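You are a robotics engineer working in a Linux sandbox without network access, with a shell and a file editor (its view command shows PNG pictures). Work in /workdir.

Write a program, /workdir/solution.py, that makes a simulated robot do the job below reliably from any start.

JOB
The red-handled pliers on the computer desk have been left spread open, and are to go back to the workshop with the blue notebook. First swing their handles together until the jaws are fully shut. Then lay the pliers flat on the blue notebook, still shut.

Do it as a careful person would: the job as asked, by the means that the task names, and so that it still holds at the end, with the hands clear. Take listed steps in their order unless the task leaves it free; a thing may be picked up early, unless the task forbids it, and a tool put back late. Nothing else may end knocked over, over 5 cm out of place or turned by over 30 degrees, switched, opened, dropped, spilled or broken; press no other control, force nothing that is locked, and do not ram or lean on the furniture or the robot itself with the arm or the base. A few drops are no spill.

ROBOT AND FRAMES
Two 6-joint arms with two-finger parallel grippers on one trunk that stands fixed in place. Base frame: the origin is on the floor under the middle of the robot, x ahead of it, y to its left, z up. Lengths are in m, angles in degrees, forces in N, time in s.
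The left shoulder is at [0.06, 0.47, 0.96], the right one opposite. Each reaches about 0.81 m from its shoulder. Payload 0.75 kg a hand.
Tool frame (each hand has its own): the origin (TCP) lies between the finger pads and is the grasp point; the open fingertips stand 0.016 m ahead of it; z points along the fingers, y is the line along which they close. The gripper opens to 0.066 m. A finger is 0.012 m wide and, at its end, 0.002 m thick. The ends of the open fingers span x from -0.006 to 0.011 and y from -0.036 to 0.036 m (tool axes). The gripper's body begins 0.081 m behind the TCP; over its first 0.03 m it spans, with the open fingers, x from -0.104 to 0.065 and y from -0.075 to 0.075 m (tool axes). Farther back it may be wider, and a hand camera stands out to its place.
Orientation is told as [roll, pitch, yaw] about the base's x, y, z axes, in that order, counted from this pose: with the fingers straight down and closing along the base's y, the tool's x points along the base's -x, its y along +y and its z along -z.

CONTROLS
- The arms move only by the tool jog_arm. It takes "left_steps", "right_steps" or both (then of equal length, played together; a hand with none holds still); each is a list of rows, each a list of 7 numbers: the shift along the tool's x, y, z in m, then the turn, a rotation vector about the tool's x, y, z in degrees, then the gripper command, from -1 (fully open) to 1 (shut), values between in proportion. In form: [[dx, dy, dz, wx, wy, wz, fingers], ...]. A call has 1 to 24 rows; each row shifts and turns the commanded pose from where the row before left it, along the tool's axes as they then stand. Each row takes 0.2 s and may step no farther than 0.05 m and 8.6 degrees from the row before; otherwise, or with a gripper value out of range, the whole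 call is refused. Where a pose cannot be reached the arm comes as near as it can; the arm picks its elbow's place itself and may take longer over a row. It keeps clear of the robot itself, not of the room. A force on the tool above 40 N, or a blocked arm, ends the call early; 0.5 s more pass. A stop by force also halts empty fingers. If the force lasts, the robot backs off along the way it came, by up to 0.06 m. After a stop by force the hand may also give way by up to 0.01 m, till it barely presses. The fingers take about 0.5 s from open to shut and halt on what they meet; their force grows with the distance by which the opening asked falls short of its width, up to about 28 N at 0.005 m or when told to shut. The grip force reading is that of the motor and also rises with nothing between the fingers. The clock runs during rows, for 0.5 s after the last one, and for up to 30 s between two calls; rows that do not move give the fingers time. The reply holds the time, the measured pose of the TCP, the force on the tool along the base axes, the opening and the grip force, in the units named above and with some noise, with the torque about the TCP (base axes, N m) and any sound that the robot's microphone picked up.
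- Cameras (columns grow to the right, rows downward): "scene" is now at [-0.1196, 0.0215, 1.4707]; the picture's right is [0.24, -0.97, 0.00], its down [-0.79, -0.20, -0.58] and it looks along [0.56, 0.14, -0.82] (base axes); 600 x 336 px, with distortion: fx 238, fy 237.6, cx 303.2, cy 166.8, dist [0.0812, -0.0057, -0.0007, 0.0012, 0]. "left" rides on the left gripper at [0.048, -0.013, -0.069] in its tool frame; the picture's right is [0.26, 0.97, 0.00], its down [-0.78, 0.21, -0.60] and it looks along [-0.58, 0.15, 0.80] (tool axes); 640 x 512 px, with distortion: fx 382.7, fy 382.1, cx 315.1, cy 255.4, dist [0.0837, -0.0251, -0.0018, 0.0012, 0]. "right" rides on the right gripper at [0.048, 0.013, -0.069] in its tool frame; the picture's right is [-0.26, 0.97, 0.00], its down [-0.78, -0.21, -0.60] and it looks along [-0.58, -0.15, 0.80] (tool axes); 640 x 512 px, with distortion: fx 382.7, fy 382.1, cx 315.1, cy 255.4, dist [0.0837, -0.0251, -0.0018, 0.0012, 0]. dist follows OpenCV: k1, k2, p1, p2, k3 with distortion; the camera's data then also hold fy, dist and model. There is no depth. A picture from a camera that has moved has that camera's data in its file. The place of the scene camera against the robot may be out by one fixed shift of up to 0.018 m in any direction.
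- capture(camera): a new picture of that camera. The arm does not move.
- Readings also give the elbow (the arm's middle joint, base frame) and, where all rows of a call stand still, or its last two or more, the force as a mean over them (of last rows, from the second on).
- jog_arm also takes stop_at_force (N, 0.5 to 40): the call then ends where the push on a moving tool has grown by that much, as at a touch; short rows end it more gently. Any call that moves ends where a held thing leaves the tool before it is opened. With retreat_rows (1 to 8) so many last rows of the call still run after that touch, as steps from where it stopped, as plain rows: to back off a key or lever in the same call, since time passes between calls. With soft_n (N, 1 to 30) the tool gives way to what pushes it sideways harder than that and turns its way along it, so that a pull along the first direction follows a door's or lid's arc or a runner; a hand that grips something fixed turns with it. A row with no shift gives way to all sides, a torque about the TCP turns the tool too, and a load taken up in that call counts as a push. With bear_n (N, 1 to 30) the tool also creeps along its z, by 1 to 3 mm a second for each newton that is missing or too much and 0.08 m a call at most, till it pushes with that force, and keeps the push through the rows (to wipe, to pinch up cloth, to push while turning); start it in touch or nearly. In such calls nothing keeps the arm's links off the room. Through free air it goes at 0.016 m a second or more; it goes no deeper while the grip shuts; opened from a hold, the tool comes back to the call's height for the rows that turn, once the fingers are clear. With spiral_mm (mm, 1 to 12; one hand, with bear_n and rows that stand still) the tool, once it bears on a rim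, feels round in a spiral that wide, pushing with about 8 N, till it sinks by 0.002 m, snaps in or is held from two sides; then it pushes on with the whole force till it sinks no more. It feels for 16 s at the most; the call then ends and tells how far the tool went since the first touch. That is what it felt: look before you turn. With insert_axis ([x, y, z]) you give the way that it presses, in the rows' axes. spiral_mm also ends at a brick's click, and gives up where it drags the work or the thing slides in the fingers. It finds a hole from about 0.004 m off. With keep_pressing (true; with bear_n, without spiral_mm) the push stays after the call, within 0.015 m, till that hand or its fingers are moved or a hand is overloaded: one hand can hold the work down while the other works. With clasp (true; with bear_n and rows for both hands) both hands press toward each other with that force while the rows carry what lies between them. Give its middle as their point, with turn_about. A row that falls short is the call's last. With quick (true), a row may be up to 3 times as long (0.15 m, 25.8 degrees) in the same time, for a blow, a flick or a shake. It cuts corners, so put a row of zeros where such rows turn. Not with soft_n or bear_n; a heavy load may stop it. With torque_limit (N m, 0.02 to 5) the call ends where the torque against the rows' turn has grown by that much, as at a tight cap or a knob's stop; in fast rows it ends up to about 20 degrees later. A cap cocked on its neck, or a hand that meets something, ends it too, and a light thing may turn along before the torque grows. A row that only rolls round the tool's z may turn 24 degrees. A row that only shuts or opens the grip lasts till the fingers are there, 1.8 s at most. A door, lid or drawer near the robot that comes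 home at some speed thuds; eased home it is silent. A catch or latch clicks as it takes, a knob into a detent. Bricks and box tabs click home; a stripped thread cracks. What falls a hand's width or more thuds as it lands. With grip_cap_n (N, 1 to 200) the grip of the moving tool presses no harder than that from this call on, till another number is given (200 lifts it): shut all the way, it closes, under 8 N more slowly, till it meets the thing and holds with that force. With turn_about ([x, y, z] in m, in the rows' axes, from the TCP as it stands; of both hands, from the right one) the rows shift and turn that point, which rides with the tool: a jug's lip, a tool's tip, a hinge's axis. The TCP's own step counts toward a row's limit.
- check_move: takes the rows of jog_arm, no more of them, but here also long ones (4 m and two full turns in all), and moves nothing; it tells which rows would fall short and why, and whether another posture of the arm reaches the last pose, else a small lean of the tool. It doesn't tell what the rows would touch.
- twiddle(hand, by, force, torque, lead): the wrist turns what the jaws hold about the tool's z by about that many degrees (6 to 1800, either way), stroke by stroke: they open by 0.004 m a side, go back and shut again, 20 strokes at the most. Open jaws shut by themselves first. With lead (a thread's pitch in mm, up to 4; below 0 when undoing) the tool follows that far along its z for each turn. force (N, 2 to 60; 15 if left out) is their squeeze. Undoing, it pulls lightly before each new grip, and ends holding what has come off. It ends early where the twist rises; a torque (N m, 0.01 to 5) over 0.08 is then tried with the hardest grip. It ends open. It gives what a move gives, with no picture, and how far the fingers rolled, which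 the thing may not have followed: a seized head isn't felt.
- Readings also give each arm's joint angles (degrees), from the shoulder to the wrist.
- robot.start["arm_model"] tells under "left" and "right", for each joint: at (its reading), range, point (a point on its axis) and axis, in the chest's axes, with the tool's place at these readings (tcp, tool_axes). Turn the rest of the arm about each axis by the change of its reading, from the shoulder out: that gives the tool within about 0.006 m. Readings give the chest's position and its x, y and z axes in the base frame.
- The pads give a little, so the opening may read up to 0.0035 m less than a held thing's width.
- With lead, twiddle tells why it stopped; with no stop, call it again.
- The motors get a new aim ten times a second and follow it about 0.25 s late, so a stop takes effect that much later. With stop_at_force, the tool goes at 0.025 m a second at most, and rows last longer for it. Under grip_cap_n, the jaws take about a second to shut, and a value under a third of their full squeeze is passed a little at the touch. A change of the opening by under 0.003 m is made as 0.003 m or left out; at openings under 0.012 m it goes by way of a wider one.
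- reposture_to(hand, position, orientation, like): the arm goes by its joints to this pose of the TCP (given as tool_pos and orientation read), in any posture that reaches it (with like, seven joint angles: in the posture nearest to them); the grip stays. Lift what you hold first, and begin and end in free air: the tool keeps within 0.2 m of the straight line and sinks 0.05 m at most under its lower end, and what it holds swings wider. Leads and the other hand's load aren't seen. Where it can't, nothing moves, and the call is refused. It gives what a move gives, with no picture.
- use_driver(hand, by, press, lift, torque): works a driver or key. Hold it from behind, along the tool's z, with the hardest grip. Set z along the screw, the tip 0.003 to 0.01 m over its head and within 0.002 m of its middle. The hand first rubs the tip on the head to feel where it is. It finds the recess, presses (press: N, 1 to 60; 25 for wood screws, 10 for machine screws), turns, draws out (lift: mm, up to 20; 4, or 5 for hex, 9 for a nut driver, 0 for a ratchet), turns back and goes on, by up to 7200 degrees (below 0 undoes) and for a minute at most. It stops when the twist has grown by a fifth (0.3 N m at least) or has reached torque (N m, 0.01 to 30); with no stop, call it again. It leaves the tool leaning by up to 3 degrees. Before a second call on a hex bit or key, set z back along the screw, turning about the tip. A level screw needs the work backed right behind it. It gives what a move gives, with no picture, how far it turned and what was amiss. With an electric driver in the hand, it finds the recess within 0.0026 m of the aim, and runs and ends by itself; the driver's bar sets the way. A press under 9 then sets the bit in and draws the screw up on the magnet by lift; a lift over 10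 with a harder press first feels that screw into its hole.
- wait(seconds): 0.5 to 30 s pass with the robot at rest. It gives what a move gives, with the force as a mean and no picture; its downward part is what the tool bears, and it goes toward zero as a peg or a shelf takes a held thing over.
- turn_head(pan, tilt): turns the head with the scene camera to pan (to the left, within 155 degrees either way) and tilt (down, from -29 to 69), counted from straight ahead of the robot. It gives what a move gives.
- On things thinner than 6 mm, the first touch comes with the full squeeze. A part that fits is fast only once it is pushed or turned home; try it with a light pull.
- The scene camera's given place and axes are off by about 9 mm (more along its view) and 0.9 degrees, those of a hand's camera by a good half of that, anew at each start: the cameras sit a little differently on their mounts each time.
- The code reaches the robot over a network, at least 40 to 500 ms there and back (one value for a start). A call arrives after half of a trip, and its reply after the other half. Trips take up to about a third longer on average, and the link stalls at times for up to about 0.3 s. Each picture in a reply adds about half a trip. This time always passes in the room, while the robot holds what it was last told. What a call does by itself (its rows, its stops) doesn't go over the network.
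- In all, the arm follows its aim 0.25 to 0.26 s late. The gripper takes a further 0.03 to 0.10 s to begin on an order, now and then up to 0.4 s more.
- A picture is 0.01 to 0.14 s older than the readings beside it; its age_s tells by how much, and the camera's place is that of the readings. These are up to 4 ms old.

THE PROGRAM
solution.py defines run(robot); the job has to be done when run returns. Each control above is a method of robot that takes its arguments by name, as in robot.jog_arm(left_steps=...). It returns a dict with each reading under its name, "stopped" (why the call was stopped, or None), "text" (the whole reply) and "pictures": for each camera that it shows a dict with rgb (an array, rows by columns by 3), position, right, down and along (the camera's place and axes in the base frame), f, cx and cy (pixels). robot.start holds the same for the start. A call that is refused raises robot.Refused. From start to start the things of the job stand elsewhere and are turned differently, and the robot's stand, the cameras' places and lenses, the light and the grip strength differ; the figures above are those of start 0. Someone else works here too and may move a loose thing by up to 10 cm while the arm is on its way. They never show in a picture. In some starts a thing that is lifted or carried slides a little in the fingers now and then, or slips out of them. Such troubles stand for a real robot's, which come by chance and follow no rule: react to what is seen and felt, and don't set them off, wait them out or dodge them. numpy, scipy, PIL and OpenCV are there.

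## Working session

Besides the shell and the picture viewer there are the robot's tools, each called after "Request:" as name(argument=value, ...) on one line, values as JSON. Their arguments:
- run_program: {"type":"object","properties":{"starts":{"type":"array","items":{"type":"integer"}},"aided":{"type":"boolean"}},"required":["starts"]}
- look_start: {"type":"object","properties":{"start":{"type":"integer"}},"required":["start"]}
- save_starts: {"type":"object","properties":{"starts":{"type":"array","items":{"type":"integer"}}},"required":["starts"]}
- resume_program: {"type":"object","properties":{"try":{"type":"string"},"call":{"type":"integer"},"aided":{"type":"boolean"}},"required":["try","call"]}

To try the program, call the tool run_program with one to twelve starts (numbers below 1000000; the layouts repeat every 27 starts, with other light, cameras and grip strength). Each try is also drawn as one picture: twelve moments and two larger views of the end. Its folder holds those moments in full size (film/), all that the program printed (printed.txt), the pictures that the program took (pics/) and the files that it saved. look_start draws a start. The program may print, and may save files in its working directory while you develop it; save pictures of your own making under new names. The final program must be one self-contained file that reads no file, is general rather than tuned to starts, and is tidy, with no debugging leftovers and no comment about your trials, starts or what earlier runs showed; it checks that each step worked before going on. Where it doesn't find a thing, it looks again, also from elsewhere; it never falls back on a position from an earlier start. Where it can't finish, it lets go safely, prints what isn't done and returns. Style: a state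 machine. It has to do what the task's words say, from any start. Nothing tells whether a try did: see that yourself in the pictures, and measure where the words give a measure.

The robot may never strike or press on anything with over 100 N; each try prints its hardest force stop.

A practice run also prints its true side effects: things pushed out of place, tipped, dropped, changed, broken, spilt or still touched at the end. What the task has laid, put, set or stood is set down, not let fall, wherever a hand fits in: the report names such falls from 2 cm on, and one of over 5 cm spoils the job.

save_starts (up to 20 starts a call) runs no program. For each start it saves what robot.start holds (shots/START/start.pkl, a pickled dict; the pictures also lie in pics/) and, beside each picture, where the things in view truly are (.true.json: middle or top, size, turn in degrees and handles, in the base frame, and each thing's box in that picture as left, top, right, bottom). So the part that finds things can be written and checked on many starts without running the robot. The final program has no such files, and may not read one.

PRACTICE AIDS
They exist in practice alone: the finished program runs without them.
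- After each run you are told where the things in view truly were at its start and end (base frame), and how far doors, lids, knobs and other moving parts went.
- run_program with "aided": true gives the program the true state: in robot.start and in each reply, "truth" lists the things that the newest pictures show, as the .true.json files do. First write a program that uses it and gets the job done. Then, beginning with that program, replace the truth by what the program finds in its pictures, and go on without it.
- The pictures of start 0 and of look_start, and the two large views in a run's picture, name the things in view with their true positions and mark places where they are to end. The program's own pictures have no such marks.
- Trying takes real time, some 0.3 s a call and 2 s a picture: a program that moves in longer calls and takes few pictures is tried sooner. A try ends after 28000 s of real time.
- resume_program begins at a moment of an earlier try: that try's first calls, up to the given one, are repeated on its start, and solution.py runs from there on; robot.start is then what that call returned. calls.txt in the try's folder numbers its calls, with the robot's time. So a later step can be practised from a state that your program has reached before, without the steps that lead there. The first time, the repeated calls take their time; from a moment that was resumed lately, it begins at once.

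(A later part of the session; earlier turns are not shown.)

View /workdir/work/scene_0.png

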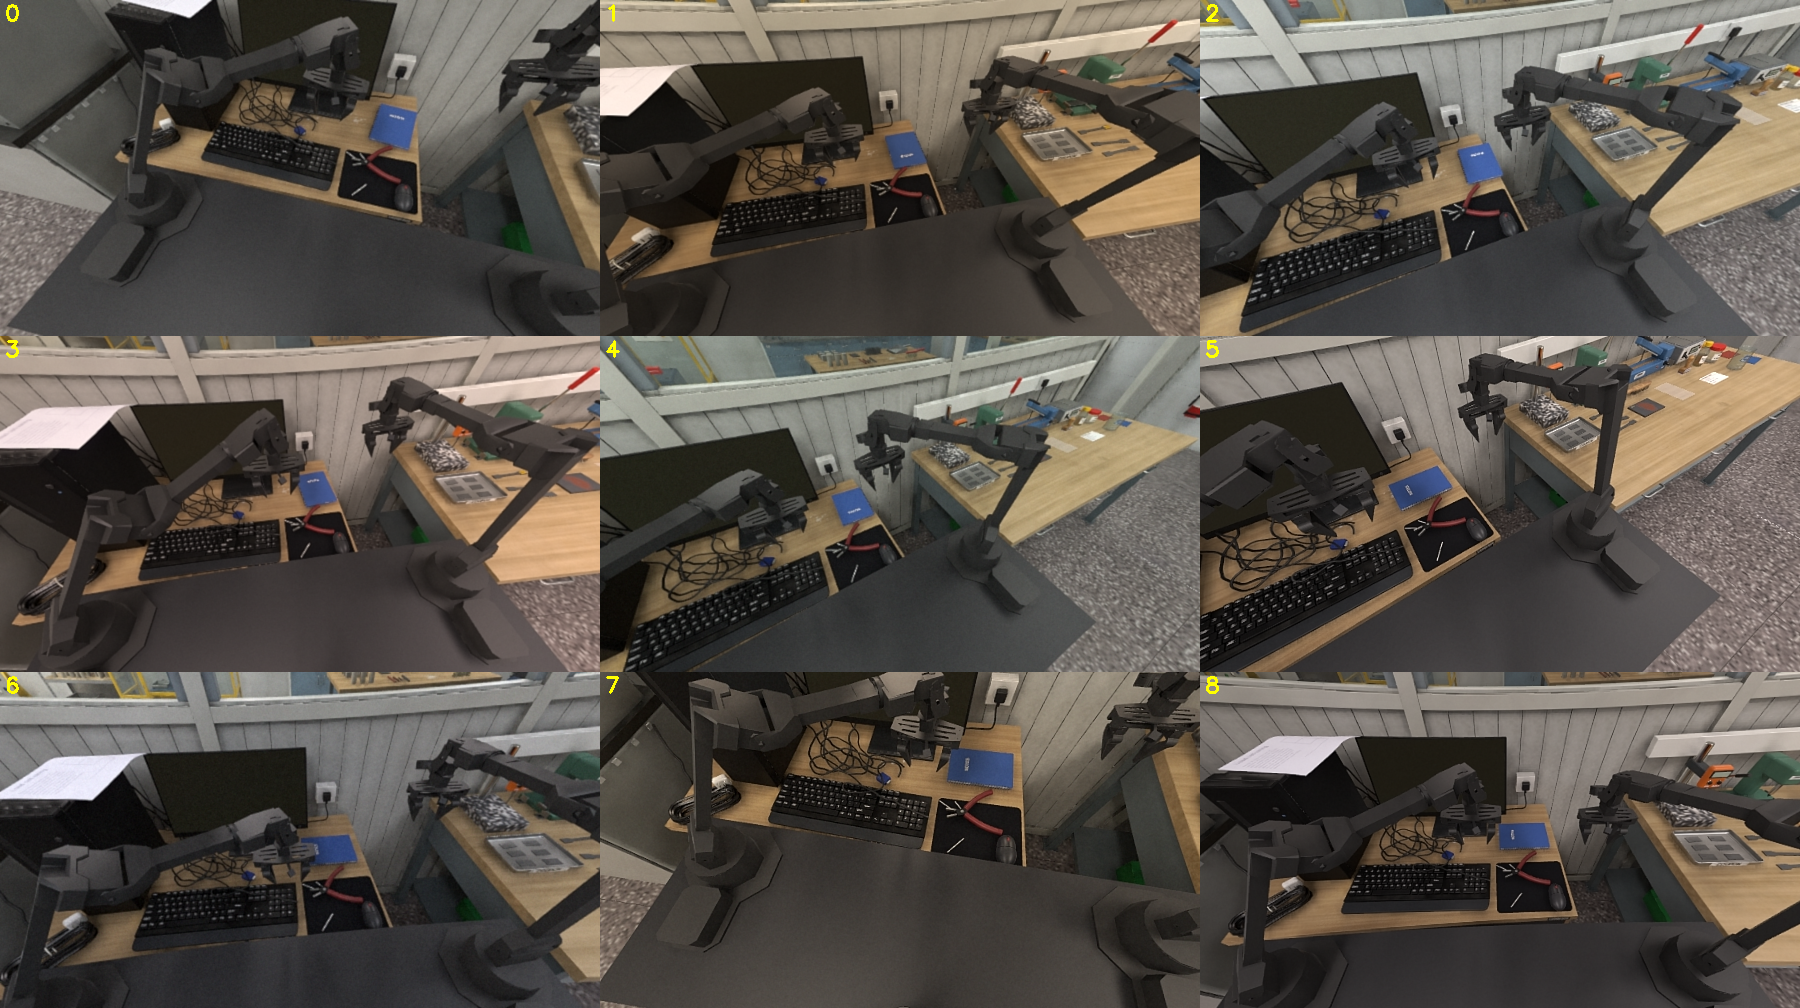

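View /workdir/work/scene_1.png

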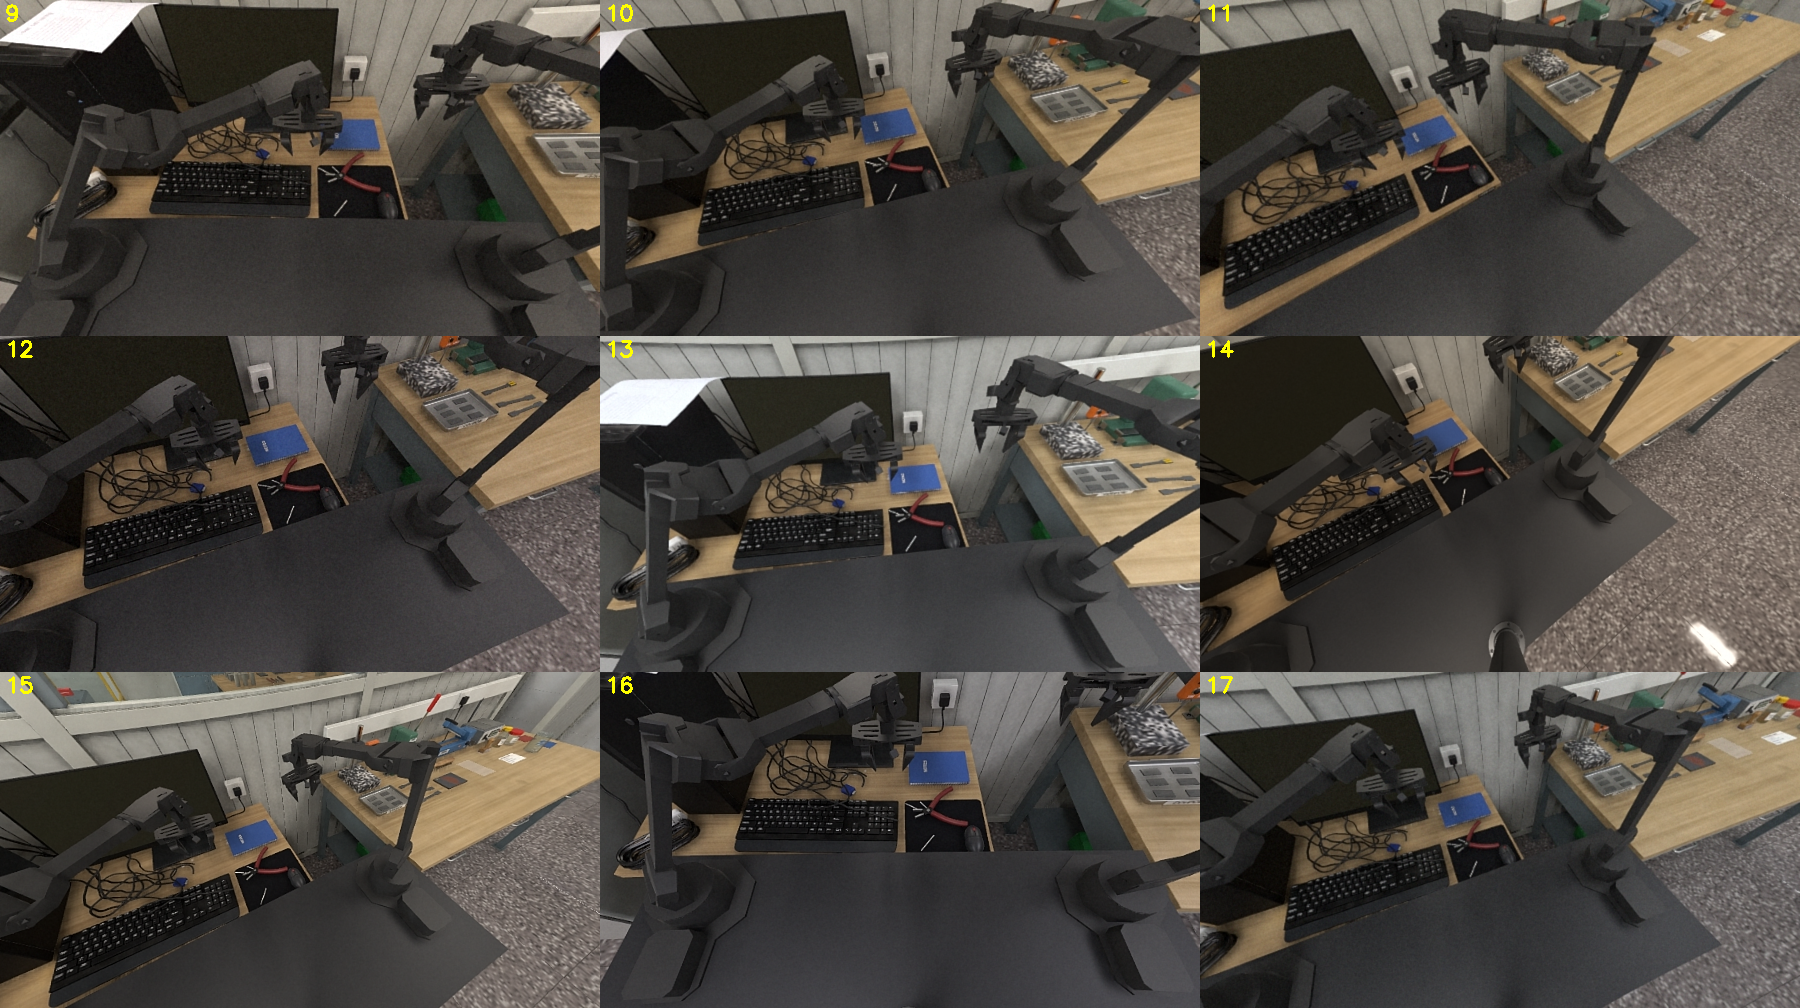

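View /workdir/work/scene_2.png

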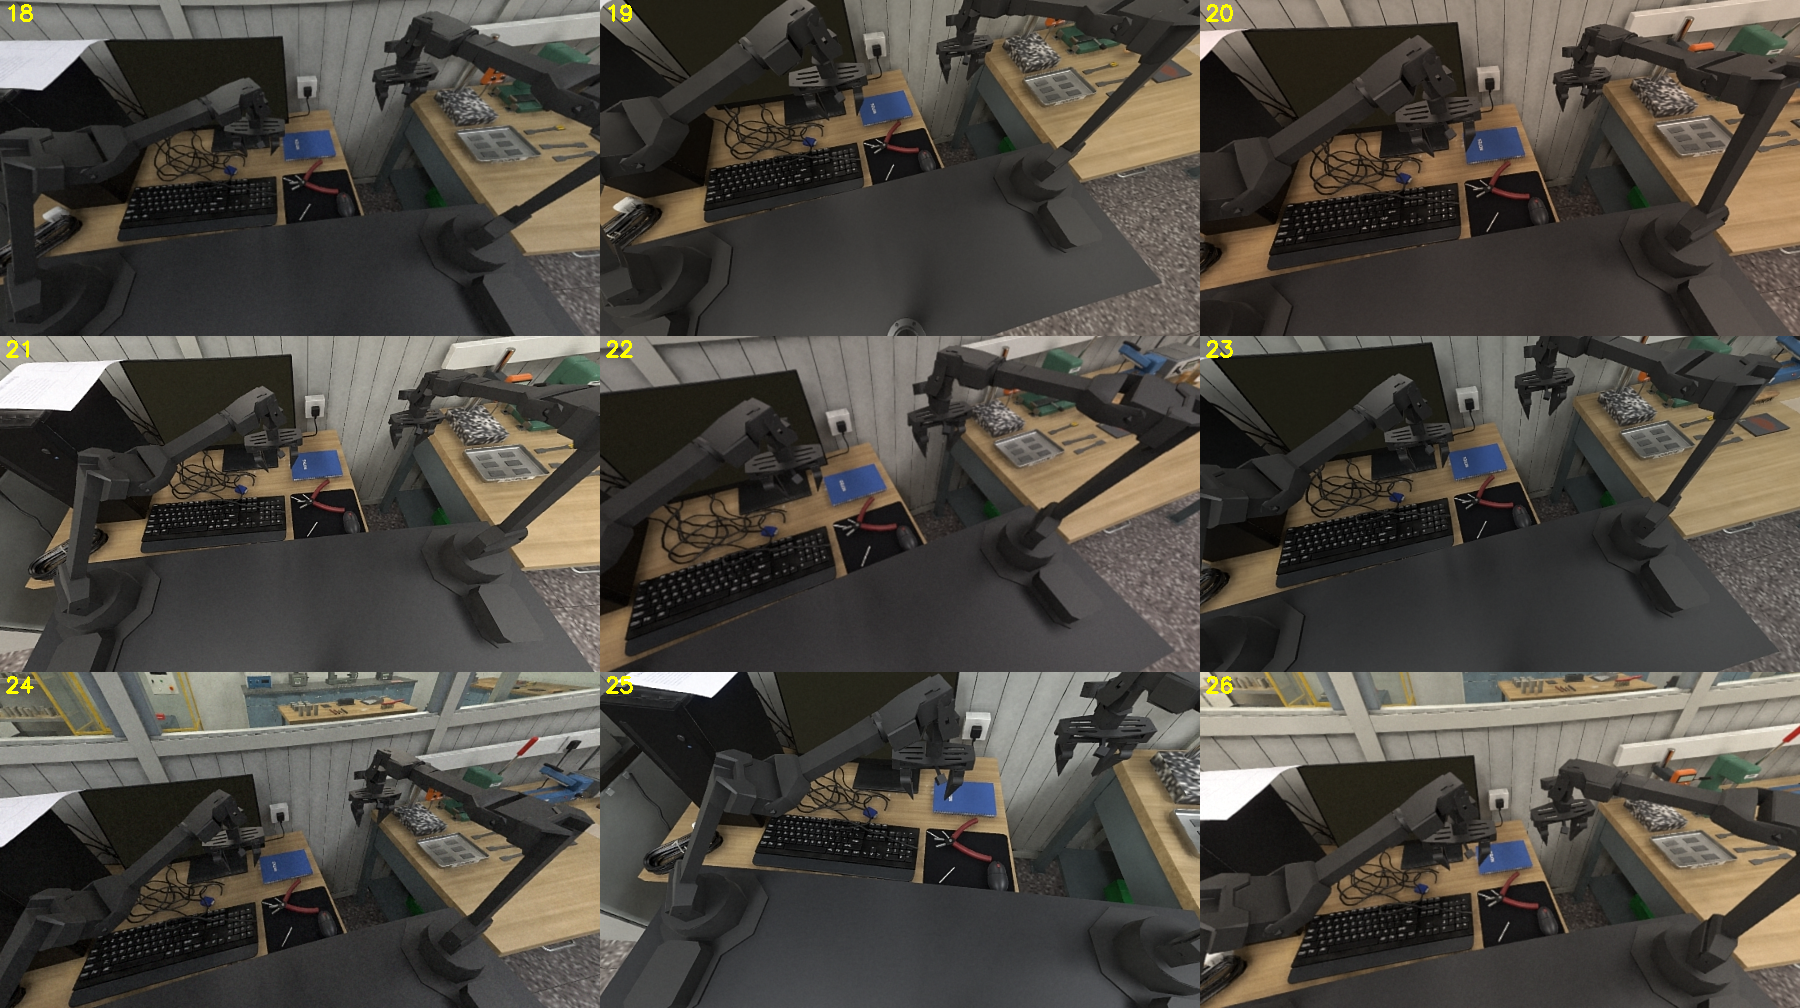

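```bash
cd /workdir; python3 -c "
import pickle, json, numpy as np
for s in range(27):
    d=pickle.load(open(f'shots/{s}/start.pkl','rb'))
    T={}
    for c in ['scene','left','right']:
        for t in json.load(open(f'shots/{s}/pics/000_{c}.true.json'))['things']:
            T[t['name']]=t
    p=T.get('pliers');h=T.get('pliers\' moving handle');n=T.get('notebook')
    print(s,'P',p['centre'],p['size'],p['yaw'],p['tilt'],p['foot_top_z'],'| H',h['centre'],h['pivot'],h['axis'],h['now'],h['shut_open'])
    print('    N',n['centre'],n['size'],n['yaw'],n['foot_top_z'], 'mouse',T.get('computer mouse',{}).get('centre'),'mat',T.get('mouse mat',{}).get('centre'),T.get('mouse mat',{}).get('size'), 'L',d['left_tool_pos'],'R',d['right_tool_pos'])
    print('    ',[k for k in T if k not in ('pliers','notebook','computer mouse','mouse mat') and 'key' not in k and 'moving' not in k])
"
```

```text
0 P [0.385, -0.114, 0.764] [0.171, 0.073, 0.024] 90.0 2 [0.748, 0.779] | H [0.46, -0.116, 0.762] [0.41, -0.078, 0.764] [0.02, -0.03, 1.0] 24.9 [0.0, 25.0]
    N [0.629, -0.165, 0.756] [0.155, 0.21, 0.013] -98.0 [0.75, 0.763] mouse [0.3, -0.21, 0.77] mat [0.359, -0.13, 0.751] [0.21, 0.256, 0.003] L [0.3483, 0.0643, 1.0195] R [0.434, -0.3655, 1.0533]
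     ['loose data lead', 'loose cable tie', 'video plug', 'monitor power button', 'computer monitor']
1 P [0.334, -0.113, 0.764] [0.171, 0.073, 0.024] 90.0 2 [0.748, 0.78] | H [0.408, -0.116, 0.762] [0.359, -0.078, 0.764] [0.02, -0.03, 1.0] 23.9 [0.0, 25.0]
    N [0.568, -0.188, 0.756] [0.155, 0.21, 0.013] 93.0 [0.75, 0.763] mouse [0.25, -0.21, 0.77] mat [0.309, -0.13, 0.751] [0.21, 0.256, 0.003] L [0.3486, 0.0598, 0.9902] R [0.3607, -0.3865, 1.0113]
     ['loose cable tie', 'loose data lead', 'video plug', 'monitor power button', 'computer monitor', 'steel coupon']
2 P [0.335, -0.114, 0.764] [0.171, 0.073, 0.024] 90.0 2 [0.748, 0.779] | H [0.41, -0.116, 0.762] [0.36, -0.078, 0.764] [0.02, -0.03, 1.0] 24.9 [0.0, 25.0]
    N [0.582, -0.203, 0.756] [0.155, 0.21, 0.013] -92.0 [0.75, 0.763] mouse [0.25, -0.21, 0.77] mat [0.309, -0.13, 0.751] [0.21, 0.256, 0.003] L [0.3534, 0.0221, 0.9967] R [0.3476, -0.2827, 1.0335]
     ['loose cable tie', 'loose data lead', 'video plug', 'monitor power button', 'computer monitor', 'computer monitor cord']
3 P [0.334, -0.113, 0.764] [0.171, 0.073, 0.024] 90.0 2 [0.748, 0.78] | H [0.408, -0.117, 0.762] [0.36, -0.078, 0.764] [0.02, -0.03, 1.0] 24.0 [0.0, 25.0]
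    N [0.568, -0.168, 0.756] [0.155, 0.21, 0.013] -84.0 [0.75, 0.763] mouse [0.25, -0.21, 0.77] mat [0.309, -0.13, 0.751] [0.21, 0.256, 0.003] L [0.29, 0.0053, 1.0562] R [0.4389, -0.3617, 1.0421]
     ['loose cable tie', 'loose data lead', 'video plug', 'computer monitor plug', 'monitor power button']
4 P [0.335, -0.114, 0.764] [0.171, 0.073, 0.024] 90.0 2 [0.748, 0.779] | H [0.41, -0.116, 0.762] [0.36, -0.078, 0.764] [0.02, -0.03, 1.0] 24.9 [0.0, 25.0]
    N [0.583, -0.186, 0.756] [0.155, 0.21, 0.013] 87.0 [0.75, 0.763] mouse [0.25, -0.21, 0.77] mat [0.309, -0.13, 0.751] [0.21, 0.256, 0.003] L [0.3487, 0.0593, 0.9784] R [0.3349, -0.2507, 1.0594]
     ['loose cable tie', 'loose data lead', 'video plug', 'monitor power button', 'computer monitor']
5 P [0.385, -0.114, 0.764] [0.171, 0.073, 0.024] 90.0 2 [0.748, 0.779] | H [0.46, -0.116, 0.762] [0.41, -0.078, 0.764] [0.02, -0.03, 1.0] 24.9 [0.0, 25.0]
    N [0.603, -0.125, 0.756] [0.155, 0.21, 0.013] 0.0 [0.75, 0.763] mouse [0.3, -0.21, 0.77] mat [0.359, -0.13, 0.751] [0.21, 0.256, 0.003] L [0.2842, 0.0585, 1.0498] R [0.4581, -0.3627, 1.0007]
     ['loose cable tie', 'loose data lead', 'video plug', 'computer monitor plug']
6 P [0.335, -0.164, 0.764] [0.171, 0.073, 0.024] 90.0 2 [0.748, 0.779] | H [0.41, -0.166, 0.762] [0.36, -0.128, 0.764] [0.02, -0.03, 1.0] 24.9 [0.0, 25.0]
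    N [0.553, -0.175, 0.756] [0.155, 0.21, 0.013] 0.0 [0.75, 0.763] mouse [0.25, -0.26, 0.77] mat [0.309, -0.18, 0.751] [0.21, 0.256, 0.003] L [0.2895, -0.0017, 0.9483] R [0.4181, -0.4256, 1.0222]
     ['loose cable tie', 'loose data lead', 'video plug', 'monitor power button', 'computer monitor', 'computer monitor plug', 'steel coupon']
7 P [0.335, -0.114, 0.764] [0.171, 0.073, 0.024] 90.0 2 [0.748, 0.779] | H [0.41, -0.116, 0.762] [0.36, -0.078, 0.764] [0.02, -0.03, 1.0] 24.9 [0.0, 25.0]
    N [0.553, -0.125, 0.756] [0.155, 0.21, 0.013] 0.0 [0.75, 0.763] mouse [0.25, -0.21, 0.77] mat [0.309, -0.13, 0.751] [0.21, 0.256, 0.003] L [0.3503, 0.0508, 0.9676] R [0.4414, -0.3979, 0.9655]
     ['loose cable tie', 'loose data lead', 'video plug', 'monitor power button', 'computer monitor', 'steel coupon']
8 P [0.385, -0.114, 0.764] [0.171, 0.073, 0.024] 90.0 2 [0.748, 0.779] | H [0.46, -0.116, 0.762] [0.41, -0.078, 0.764] [0.02, -0.03, 1.0] 24.9 [0.0, 25.0]
    N [0.603, -0.125, 0.756] [0.155, 0.21, 0.013] 0.0 [0.75, 0.763] mouse [0.3, -0.21, 0.77] mat [0.359, -0.13, 0.751] [0.21, 0.256, 0.003] L [0.3495, 0.0556, 1.0147] R [0.3758, -0.3106, 0.971]
     ['loose cable tie', 'loose data lead', 'video plug', 'monitor power button', 'computer monitor']
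9 P [0.335, -0.164, 0.764] [0.171, 0.073, 0.024] 90.0 2 [0.748, 0.779] | H [0.41, -0.166, 0.762] [0.36, -0.128, 0.764] [0.02, -0.03, 1.0] 24.9 [0.0, 25.0]
    N [0.553, -0.175, 0.756] [0.155, 0.21, 0.013] 0.0 [0.75, 0.763] mouse [0.25, -0.26, 0.77] mat [0.309, -0.18, 0.751] [0.21, 0.256, 0.003] L [0.2894, -0.0126, 0.985] R [0.3938, -0.3382, 1.0055]
     ['loose cable tie', 'loose data lead', 'video plug', 'monitor power button', 'computer monitor plug', 'computer monitor']
10 P [0.335, -0.114, 0.764] [0.171, 0.073, 0.024] 90.0 2 [0.748, 0.779] | H [0.41, -0.116, 0.762] [0.36, -0.078, 0.764] [0.02, -0.03, 1.0] 24.9 [0.0, 25.0]
    N [0.553, -0.125, 0.756] [0.155, 0.21, 0.013] 0.0 [0.75, 0.763] mouse [0.25, -0.21, 0.77] mat [0.309, -0.13, 0.751] [0.21, 0.256, 0.003] L [0.3524, 0.0315, 0.9601] R [0.4002, -0.3541, 0.9962]
     ['loose cable tie', 'loose data lead', 'video plug', 'monitor power button', 'computer monitor', 'computer monitor cord']
11 P [0.385, -0.114, 0.764] [0.171, 0.073, 0.024] 90.0 2 [0.748, 0.779] | H [0.46, -0.116, 0.762] [0.41, -0.078, 0.764] [0.02, -0.03, 1.0] 24.9 [0.0, 25.0]
    N [0.603, -0.125, 0.756] [0.155, 0.21, 0.013] 0.0 [0.75, 0.763] mouse [0.3, -0.21, 0.77] mat [0.359, -0.13, 0.751] [0.21, 0.256, 0.003] L [0.3524, 0.0307, 0.9683] R [0.3496, -0.23, 1.0492]
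     ['loose cable tie', 'loose data lead', 'video plug', 'monitor power button', 'desk upper drawer', 'computer monitor']
12 P [0.335, -0.164, 0.764] [0.171, 0.073, 0.024] 90.0 2 [0.748, 0.779] | H [0.41, -0.166, 0.762] [0.36, -0.128, 0.764] [0.02, -0.03, 1.0] 24.9 [0.0, 25.0]
    N [0.553, -0.175, 0.756] [0.155, 0.21, 0.013] 0.0 [0.75, 0.763] mouse [0.25, -0.26, 0.77] mat [0.309, -0.18, 0.751] [0.21, 0.256, 0.003] L [0.3525, 0.0307, 0.9621] R [0.3779, -0.3339, 1.0482]
     ['loose data lead', 'loose cable tie', 'video plug', 'monitor power button', 'computer monitor']
13 P [0.335, -0.114, 0.764] [0.171, 0.073, 0.024] 90.0 2 [0.748, 0.779] | H [0.41, -0.116, 0.762] [0.36, -0.078, 0.764] [0.02, -0.03, 1.0] 24.9 [0.0, 25.0]
    N [0.553, -0.125, 0.756] [0.155, 0.21, 0.013] 0.0 [0.75, 0.763] mouse [0.25, -0.21, 0.77] mat [0.309, -0.13, 0.751] [0.21, 0.256, 0.003] L [0.3524, 0.0331, 0.9996] R [0.3807, -0.3165, 1.0435]
     ['loose cable tie', 'loose data lead', 'video plug', 'monitor power button', 'computer monitor']
14 P [0.335, -0.164, 0.764] [0.171, 0.073, 0.024] 90.0 2 [0.748, 0.779] | H [0.41, -0.166, 0.762] [0.36, -0.128, 0.764] [0.02, -0.03, 1.0] 24.9 [0.0, 25.0]
    N [0.553, -0.175, 0.756] [0.155, 0.21, 0.013] 0.0 [0.75, 0.763] mouse [0.25, -0.26, 0.77] mat [0.309, -0.18, 0.751] [0.21, 0.256, 0.003] L [0.2879, -0.026, 0.9257] R [0.395, -0.43, 1.0262]
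     ['loose cable tie', 'loose data lead', 'video plug', 'monitor power button', 'steel coupon']
15 P [0.335, -0.114, 0.764] [0.171, 0.073, 0.024] 90.0 2 [0.748, 0.779] | H [0.41, -0.116, 0.762] [0.36, -0.078, 0.764] [0.02, -0.03, 1.0] 24.9 [0.0, 25.0]
    N [0.553, -0.125, 0.756] [0.155, 0.21, 0.013] 0.0 [0.75, 0.763] mouse [0.25, -0.21, 0.77] mat [0.309, -0.13, 0.751] [0.21, 0.256, 0.003] L [0.4127, 0.0624, 0.9473] R [0.4464, -0.3511, 0.9905]
     ['loose data lead', 'loose cable tie', 'video plug', 'monitor power button', 'computer monitor', 'computer monitor cord', 'computer monitor plug']
16 P [0.335, -0.114, 0.764] [0.171, 0.073, 0.024] 90.0 2 [0.748, 0.779] | H [0.41, -0.116, 0.762] [0.36, -0.078, 0.764] [0.02, -0.03, 1.0] 24.9 [0.0, 25.0]
    N [0.553, -0.125, 0.756] [0.155, 0.21, 0.013] 0.0 [0.75, 0.763] mouse [0.25, -0.21, 0.77] mat [0.309, -0.13, 0.751] [0.21, 0.256, 0.003] L [0.3512, 0.0404, 0.9814] R [0.3999, -0.3952, 1.0585]
     ['loose cable tie', 'loose data lead', 'video plug', 'monitor power button', 'computer monitor', 'computer monitor cord']
17 P [0.335, -0.114, 0.764] [0.171, 0.073, 0.024] 90.0 2 [0.748, 0.779] | H [0.41, -0.116, 0.762] [0.36, -0.078, 0.764] [0.02, -0.03, 1.0] 24.9 [0.0, 25.0]
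    N [0.553, -0.125, 0.756] [0.155, 0.21, 0.013] 0.0 [0.75, 0.763] mouse [0.25, -0.21, 0.77] mat [0.309, -0.13, 0.751] [0.21, 0.256, 0.003] L [0.3497, 0.0571, 1.0327] R [0.4317, -0.3895, 1.0138]
     ['loose data lead', 'loose cable tie', 'video plug', 'monitor power button', 'computer monitor', 'steel coupon']
18 P [0.335, -0.114, 0.764] [0.171, 0.073, 0.024] 90.0 2 [0.748, 0.779] | H [0.41, -0.116, 0.762] [0.36, -0.078, 0.764] [0.02, -0.03, 1.0] 24.9 [0.0, 25.0]
    N [0.553, -0.125, 0.756] [0.155, 0.21, 0.013] 0.0 [0.75, 0.763] mouse [0.25, -0.21, 0.77] mat [0.309, -0.13, 0.751] [0.21, 0.256, 0.003] L [0.3502, 0.0516, 0.9679] R [0.4086, -0.3455, 1.0512]
     ['loose cable tie', 'loose data lead', 'video plug', 'monitor power button', 'computer monitor']
19 P [0.335, -0.114, 0.764] [0.171, 0.073, 0.024] 90.0 2 [0.748, 0.779] | H [0.41, -0.116, 0.762] [0.36, -0.078, 0.764] [0.02, -0.03, 1.0] 24.9 [0.0, 25.0]
    N [0.553, -0.125, 0.756] [0.155, 0.21, 0.013] 0.0 [0.75, 0.763] mouse [0.25, -0.21, 0.77] mat [0.309, -0.13, 0.751] [0.21, 0.256, 0.003] L [0.2893, 0.0247, 1.0461] R [0.4018, -0.3344, 0.9831]
     ['loose cable tie', 'loose data lead', 'video plug', 'computer monitor plug', 'monitor power button']
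20 P [0.335, -0.114, 0.764] [0.171, 0.073, 0.024] 90.0 2 [0.748, 0.779] | H [0.41, -0.116, 0.762] [0.36, -0.078, 0.764] [0.02, -0.03, 1.0] 24.9 [0.0, 25.0]
    N [0.553, -0.125, 0.756] [0.155, 0.21, 0.013] 0.0 [0.75, 0.763] mouse [0.25, -0.21, 0.77] mat [0.309, -0.13, 0.751] [0.21, 0.256, 0.003] L [0.2898, 0.0164, 1.0565] R [0.4756, -0.3589, 0.9688]
     ['loose cable tie', 'loose data lead', 'computer monitor plug', 'video plug', 'monitor power button', 'steel coupon', 'computer monitor cord']
21 P [0.335, -0.114, 0.764] [0.171, 0.073, 0.024] 90.0 2 [0.748, 0.779] | H [0.41, -0.116, 0.762] [0.36, -0.078, 0.764] [0.02, -0.03, 1.0] 24.9 [0.0, 25.0]
    N [0.553, -0.125, 0.756] [0.155, 0.21, 0.013] 0.0 [0.75, 0.763] mouse [0.25, -0.21, 0.77] mat [0.309, -0.13, 0.751] [0.21, 0.256, 0.003] L [0.3538, 0.0208, 0.9841] R [0.4303, -0.3999, 0.9521]
     ['loose cable tie', 'loose data lead', 'video plug', 'monitor power button', 'computer monitor', 'steel coupon']
22 P [0.335, -0.114, 0.764] [0.171, 0.073, 0.024] 90.0 2 [0.748, 0.779] | H [0.41, -0.116, 0.762] [0.36, -0.078, 0.764] [0.02, -0.03, 1.0] 24.9 [0.0, 25.0]
    N [0.553, -0.125, 0.756] [0.155, 0.21, 0.013] 0.0 [0.75, 0.763] mouse [0.25, -0.21, 0.77] mat [0.309, -0.13, 0.751] [0.21, 0.256, 0.003] L [0.3526, 0.0357, 1.009] R [0.3174, -0.3144, 1.0507]
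     ['loose cable tie', 'loose data lead', 'video plug', 'monitor power button', 'computer monitor']
23 P [0.335, -0.114, 0.764] [0.171, 0.073, 0.024] 90.0 2 [0.748, 0.779] | H [0.41, -0.116, 0.762] [0.36, -0.078, 0.764] [0.02, -0.03, 1.0] 24.9 [0.0, 25.0]
    N [0.553, -0.125, 0.756] [0.155, 0.21, 0.013] 0.0 [0.75, 0.763] mouse [0.25, -0.21, 0.77] mat [0.309, -0.13, 0.751] [0.21, 0.256, 0.003] L [0.3532, 0.0213, 0.9795] R [0.4284, -0.3049, 1.0348]
     ['loose cable tie', 'loose data lead', 'video plug', 'monitor power button', 'computer monitor', 'computer monitor plug', 'computer monitor cord']
24 P [0.335, -0.114, 0.764] [0.171, 0.073, 0.024] 90.0 2 [0.748, 0.779] | H [0.41, -0.116, 0.762] [0.36, -0.078, 0.764] [0.02, -0.03, 1.0] 24.9 [0.0, 25.0]
    N [0.553, -0.125, 0.756] [0.155, 0.21, 0.013] 0.0 [0.75, 0.763] mouse [0.25, -0.21, 0.77] mat [0.309, -0.13, 0.751] [0.21, 0.256, 0.003] L [0.3539, 0.0191, 1.0175] R [0.4044, -0.3841, 1.0592]
     ['loose cable tie', 'loose data lead', 'video plug', 'monitor power button', 'computer monitor']
25 P [0.335, -0.114, 0.764] [0.171, 0.073, 0.024] 90.0 2 [0.748, 0.779] | H [0.41, -0.116, 0.762] [0.36, -0.078, 0.764] [0.02, -0.03, 1.0] 24.9 [0.0, 25.0]
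    N [0.553, -0.125, 0.756] [0.155, 0.21, 0.013] 0.0 [0.75, 0.763] mouse [0.25, -0.21, 0.77] mat [0.309, -0.13, 0.751] [0.21, 0.256, 0.003] L [0.2899, 0.0045, 1.0484] R [0.375, -0.3072, 1.0568]
     ['loose cable tie', 'loose data lead', 'video plug', 'monitor power button']
26 P [0.335, -0.114, 0.764] [0.171, 0.073, 0.024] 90.0 2 [0.748, 0.779] | H [0.41, -0.116, 0.762] [0.36, -0.078, 0.764] [0.02, -0.03, 1.0] 24.9 [0.0, 25.0]
    N [0.553, -0.125, 0.756] [0.155, 0.21, 0.013] 0.0 [0.75, 0.763] mouse [0.25, -0.21, 0.77] mat [0.309, -0.13, 0.751] [0.21, 0.256, 0.003] L [0.2895, 0.0203, 1.0574] R [0.3428, -0.2391, 1.036]
     ['loose cable tie', 'loose data lead', 'video plug', 'monitor power button']
```

```bash
cd /workdir; cat > solution.py <<'EOF'
import numpy as np, pickle
from scipy.spatial.transform import Rotation as Rot
R0=np.diag([-1.,1,-1])
def rot(o): return Rot.from_euler('xyz',o,degrees=True).as_matrix()@R0
class Arm:
    def __init__(s,robot,side):
        s.r=robot;s.side=side;s.last=robot.start
        s.p=np.array(robot.start[side+'_tool_pos']);s.R=rot(robot.start[side+'_orientation']);s.g=-1
    def rows(s,p,R,g,step=0.04,astep=8):
        p=np.array(p,float)
        rv=Rot.from_matrix(s.R.T@R).as_rotvec(degrees=True)
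        n=int(max(1,np.ceil(np.linalg.norm(p-s.p)/step),np.ceil(np.linalg.norm(rv)/astep)))
        rows=[];Rc=s.R.copy()
        for i in range(n):
            rows.append([*(Rc.T@(p-s.p)/n),*(rv/n),g])
            Rc=Rc@Rot.from_rotvec(rv/n,degrees=True).as_matrix()
        return [[float(x) for x in r] for r in rows]
    def move(s,p,R,g=None,step=0.04,**kw):
        g=s.g if g is None else g
        rows=s.rows(p,R,g,step)
        for i in range(0,len(rows),24):
            s.last=s.r.jog_arm(**{s.side+'_steps':rows[i:i+24]},**kw)
        s.p=np.array(p,float);s.R=R;s.g=g
        print(s.side,'cmd',np.round(p,4),'got',s.last[s.side+'_tool_pos'],s.last[s.side+'_orientation'],s.last[s.side+'_contact_force'],s.last['stopped'],s.last[s.side+'_joint angles'],list(s.last['pictures']))
        return s.last
def run(robot):
    A=Arm(robot,'right')
    T={t['name']:t for t in robot.start['truth']} if isinstance(robot.start['truth'],list) else robot.start['truth']
    pv=np.array(T["pliers' moving handle"]['pivot'])
    out=[]
    for (d,o) in [((0.0,-0.06,0.20),(0,0,0)),((-0.03,-0.06,0.12),(0,0,0)),((0.0,-0.06,0.15),(0,30,0)),((0.0,-0.08,0.12),(0,0,90)),((0.02,-0.06,0.06),(0,0,90)),((0.0,-0.06,0.12),(0,0,45))]:
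        r=A.move(pv+d,rot(o))
        print(r['text'])
        c=robot.capture(camera='right')
        print(c['text'])
        out.append(c)
    pickle.dump(out,open('caps.pkl','wb'))
EOF
```

```text
(no output)
```

Request:
run_program(starts=[0], aided=true)

```text
start 0: the program ran to its end; ended at 13 s after 12 calls; force stops 0; side effects: none; picture: runs/003_start0/film.png
truly, at the start (base frame, m): pliers' moving handle middle [0.46, -0.116, 0.762], turned to 24.9 degrees (shut 0.0, open 25.0); pliers middle [0.385, -0.114, 0.764], turned 90.0 degrees; notebook middle [0.629, -0.165, 0.756], turned -98.0 degrees; keyboard enter key middle [0.374, 0.211, 0.774], slid to -0.0 (shut 0.0, open 0.003); loose data lead middle [0.458, 0.184, 0.778]; loose cable tie middle [0.438, -0.025, 0.754]; loose cable tie middle [0.428, -0.078, 0.754]; computer keyboard middle [0.363, 0.263, 0.765], turned -92.0 degrees; video plug middle [0.503, 0.187, 0.758], turned -30.0 degrees; mouse mat middle [0.359, -0.13, 0.751], turned 0.0 degrees; computer mouse middle [0.3, -0.21, 0.77], turned 0.0 degrees; monitor power button middle [0.701, -0.02, 0.809], slid to -0.0 (shut 0.0, open 0.003); keyboard F3 key middle [0.445, 0.402, 0.777], slid to -0.0 (shut 0.0, open 0.003); computer monitor middle [0.709, 0.215, 0.932], turned -90.0 degrees; keyboard F2 key middle [0.445, 0.422, 0.777], slid to -0.0 (shut 0.0, open 0.003)
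truly, at the end (base frame, m): pliers' moving handle middle [0.46, -0.116, 0.762], turned to 24.9 degrees (shut 0.0, open 25.0); pliers middle [0.385, -0.114, 0.764], turned 90.0 degrees; notebook middle [0.629, -0.165, 0.756], turned -98.0 degrees; mouse mat middle [0.359, -0.13, 0.751], turned 0.0 degrees; loose cable tie middle [0.428, -0.078, 0.754]; loose cable tie middle [0.438, -0.025, 0.754]; computer mouse middle [0.3, -0.21, 0.77], turned 0.0 degrees; keyboard enter key middle [0.374, 0.211, 0.774], slid to -0.0 (shut 0.0, open 0.003); loose data lead middle [0.458, 0.184, 0.778]; monitor power button middle [0.701, -0.02, 0.809], slid to -0.0 (shut 0.0, open 0.003); computer keyboard middle [0.363, 0.263, 0.765], turned -92.0 degrees; video plug middle [0.503, 0.187, 0.758], turned -30.0 degrees; desk upper drawer middle [0.402, -0.055, 0.542], slid to 0.0 (shut 0.0, open 0.362); computer monitor cord middle [0.782, -0.053, 0.778]; computer monitor plug middle [0.825, -0.15, 0.87], turned -90.0 degrees; keyboard F3 key middle [0.445, 0.402, 0.777], slid to -0.0 (shut 0.0, open 0.003)
truly, parts that move: pliers' moving handle turns from 0 (shut) to 25 (open) degrees: 24.9 at the start, 24.9 to 24.9 on the way, 24.9 at the end; keyboard enter key slides from 0 (shut) to 3 (open) mm: -0 at the start, -0 to -0 on the way, -0 at the end; monitor power button slides from 0 (shut) to 3 (open) mm: -0 at the start, -0 to -0 on the way, -0 at the end; keyboard F3 key slides from 0 (shut) to 3 (open) mm: -0 at the start, -0 to -0 on the way, -0 at the end; keyboard F2 key slides from 0 (shut) to 3 (open) mm: -0 at the start, -0 to -0 on the way, -0 at the end; desk upper drawer slides from 0 (shut) to 362 (open) mm: 0 at the start, 0 to 0 on the way, 0 at the end
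0.066
left_grasp_force: 0.0
left_joint angles: [54.6, 30.1, 0.0, 54.3, 0.1, 96.4, 54.5]
left_elbow: [0.177, 0.3052, 1.1899]
right_tool_pos: [0.4103, -0.1598, 0.8696]
right_orientation: [1.1, 1.5, 89.9]
right_contact_force: [14.4, 13.6, -3.7]
right_moment: [-0.11, 0.29, -0.1]
right_opening: 0.066
right_grasp_force: 0.1
right_joint angles: [41.7, 29.6, 0.0, 84.3, -0.5, 67.9, -48.0]
right_elbow: [0.2091, -0.3368, 1.191]
right joints allow a turn about the tool's z of: [220.0, -120.0]
chest position: [-0.0, 0.0002, 0.9599]
chest axes: [[1.0, 0.0, 0.0], [0.0, 1.0, 0.0], [0.0, 0.0, 1.0]]
head pan, tilt: [13.8, 54.8]
taken
right cmd [ 0.43  -0.138  0.824] got [0.43, -0.1411, 0.8274] [-0.3, 0.5, 90.1] [-12.9, -11.3, 3.3] None [41.8, 37.1, 0.0, 80.0, -0.6, 63.1, -48.0] []
time: 10.7
left_tool_pos: [0.3484, 0.0641, 1.0185]
left_orientation: [0.7, 0.5, 0.0]
left_contact_force: [3.4, -5.5, 2.3]
left_moment: [0.21, 0.11, 0.05]
left_opening: 0.066
left_grasp_force: 0.0
left_joint angles: [54.6, 30.1, 0.0, 54.4, 0.1, 96.4, 54.5]
left_elbow: [0.177, 0.3052, 1.1899]
right_tool_pos: [0.43, -0.1411, 0.8274]
right_orientation: [-0.3, 0.5, 90.1]
right_contact_force: [-12.9, -11.3, 3.3]
right_moment: [-0.16, 0.3, -0.03]
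right_opening: 0.066
right_grasp_force: 0.1
right_joint angles: [41.8, 37.1, 0.0, 80.0, -0.6, 63.1, -48.0]
right_elbow: [0.2298, -0.3181, 1.164]
right joints allow a turn about the tool's z of: [220.0, -120.0]
chest position: [-0.0, 0.0002, 0.9599]
chest axes: [[1.0, 0.0, 0.0], [0.0, 1.0, 0.0], [0.0, 0.0, 1.0]]
head pan, tilt: [13.8, 54.8]
taken
right cmd [ 0.41  -0.138  0.884] got [0.4104, -0.1418, 0.866] [-0.5, 2.3, 45.1] [6.2, 4.1, -7.2] None [43.4, 32.5, 0.0, 80.1, -0.6, 69.7, -1.6] []
time: 13.0
left_tool_pos: [0.3483, 0.0641, 1.0184]
left_orientation: [0.7, 0.5, 0.0]
left_contact_force: [1.3, -4.1, 2.3]
left_moment: [0.16, 0.04, 0.0]
left_opening: 0.066
left_grasp_force: 0.1
left_joint angles: [54.6, 30.1, 0.0, 54.4, 0.1, 96.3, 54.5]
left_elbow: [0.177, 0.3052, 1.1899]
right_tool_pos: [0.4104, -0.1418, 0.866]
right_orientation: [-0.5, 2.3, 45.1]
right_contact_force: [6.2, 4.1, -7.2]
right_moment: [0.13, -0.16, 0.05]
right_opening: 0.066
right_grasp_force: 0.1
right_joint angles: [43.4, 32.5, 0.0, 80.1, -0.6, 69.7, -1.6]
right_elbow: [0.214, -0.325, 1.1809]
right joints allow a turn about the tool's z of: [170.0, -170.0]
chest position: [-0.0, 0.0002, 0.9599]
chest axes: [[1.0, 0.0, 0.0], [0.0, 1.0, 0.0], [0.0, 0.0, 1.0]]
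head pan, tilt: [13.8, 54.8]
taken
```

```bash
cd /workdir; ls -R runs/003_start0 | head -50; grep cmd runs/003_start0/printed.txt; cat runs/003_start0/calls.txt | cut -c1-200; python3 -c "
import pickle,cv2,numpy as np
c=pickle.load(open('runs/003_start0/caps.pkl','rb'))
ims=[x['pictures']['right']['rgb'][:,:,::-1] for x in c]
cv2.imwrite('work/a.png',np.vstack([np.hstack(ims[:3]),np.hstack(ims[3:])]))
print(c[0].keys())
"
```

```text
runs/003_start0:
calls.txt
caps.pkl
film
film.png
pics
printed.txt
solution.py

runs/003_start0/film:
00_0s.png
01_0s.png
02_6s.png
03_6s.png
04_6s.png
05_6s.png
06_11s.png
07_11s.png
08_11s.png
09_11s.png
10_13s.png
11_13s.png

runs/003_start0/pics:
000_left.json
000_left.png
000_right.json
000_right.png
000_scene.json
000_scene.png
002_right.json
002_right.png
004_right.json
004_right.png
007_right.json
007_right.png
009_right.json
009_right.png
011_right.json
011_right.png
014_right.json
014_right.png
right cmd [ 0.41  -0.138  0.964] got [0.4101, -0.1412, 0.966] [-0.2, 0.0, 0.1] [-6.7, -7.8, 0.7] None [43.3, 25.6, 0.0, 71.8, -0.2, 82.7, 43.2] []
right cmd [ 0.38  -0.138  0.884] got [0.3828, -0.1388, 0.8878] [0.1, -0.6, -0.1] [1.4, 1.0, 4.9] None [45.9, 25.8, 0.0, 87.0, -0.4, 66.6, 46.1] []
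right cmd [ 0.41  -0.138  0.914] got [0.4101, -0.1384, 0.9161] [-0.5, 29.0, -0.2] [-20.5, -14.3, -2.3] None [36.7, 46.7, 0.0, 49.4, 17.3, 107.4, 38.5] []
right cmd [ 0.41  -0.158  0.884] got [0.4103, -0.1598, 0.8696] [1.1, 1.5, 89.9] [14.4, 13.6, -3.7] None [41.7, 29.6, 0.0, 84.3, -0.5, 67.9, -48.0] []
right cmd [ 0.43  -0.138  0.824] got [0.43, -0.1411, 0.8274] [-0.3, 0.5, 90.1] [-12.9, -11.3, 3.3] None [41.8, 37.1, 0.0, 80.0, -0.6, 63.1, -48.0] []
right cmd [ 0.41  -0.138  0.884] got [0.4104, -0.1418, 0.866] [-0.5, 2.3, 45.1] [6.2, 4.1, -7.2] None [43.4, 32.5, 0.0, 80.1, -0.6, 69.7, -1.6] []
1 2.1 s jog_arm
2 2.3 s capture
3 4.0 s jog_arm
4 4.2 s capture
5 5.8 s jog_arm
6 6.0 s capture
7 9.3 s jog_arm
8 9.5 s capture
9 10.7 s jog_arm
10 10.9 s capture
11 13.0 s jog_arm
12 13.2 s capture
dict_keys(['stopped', 'text', 'taken', 'truth', 'pictures'])
```

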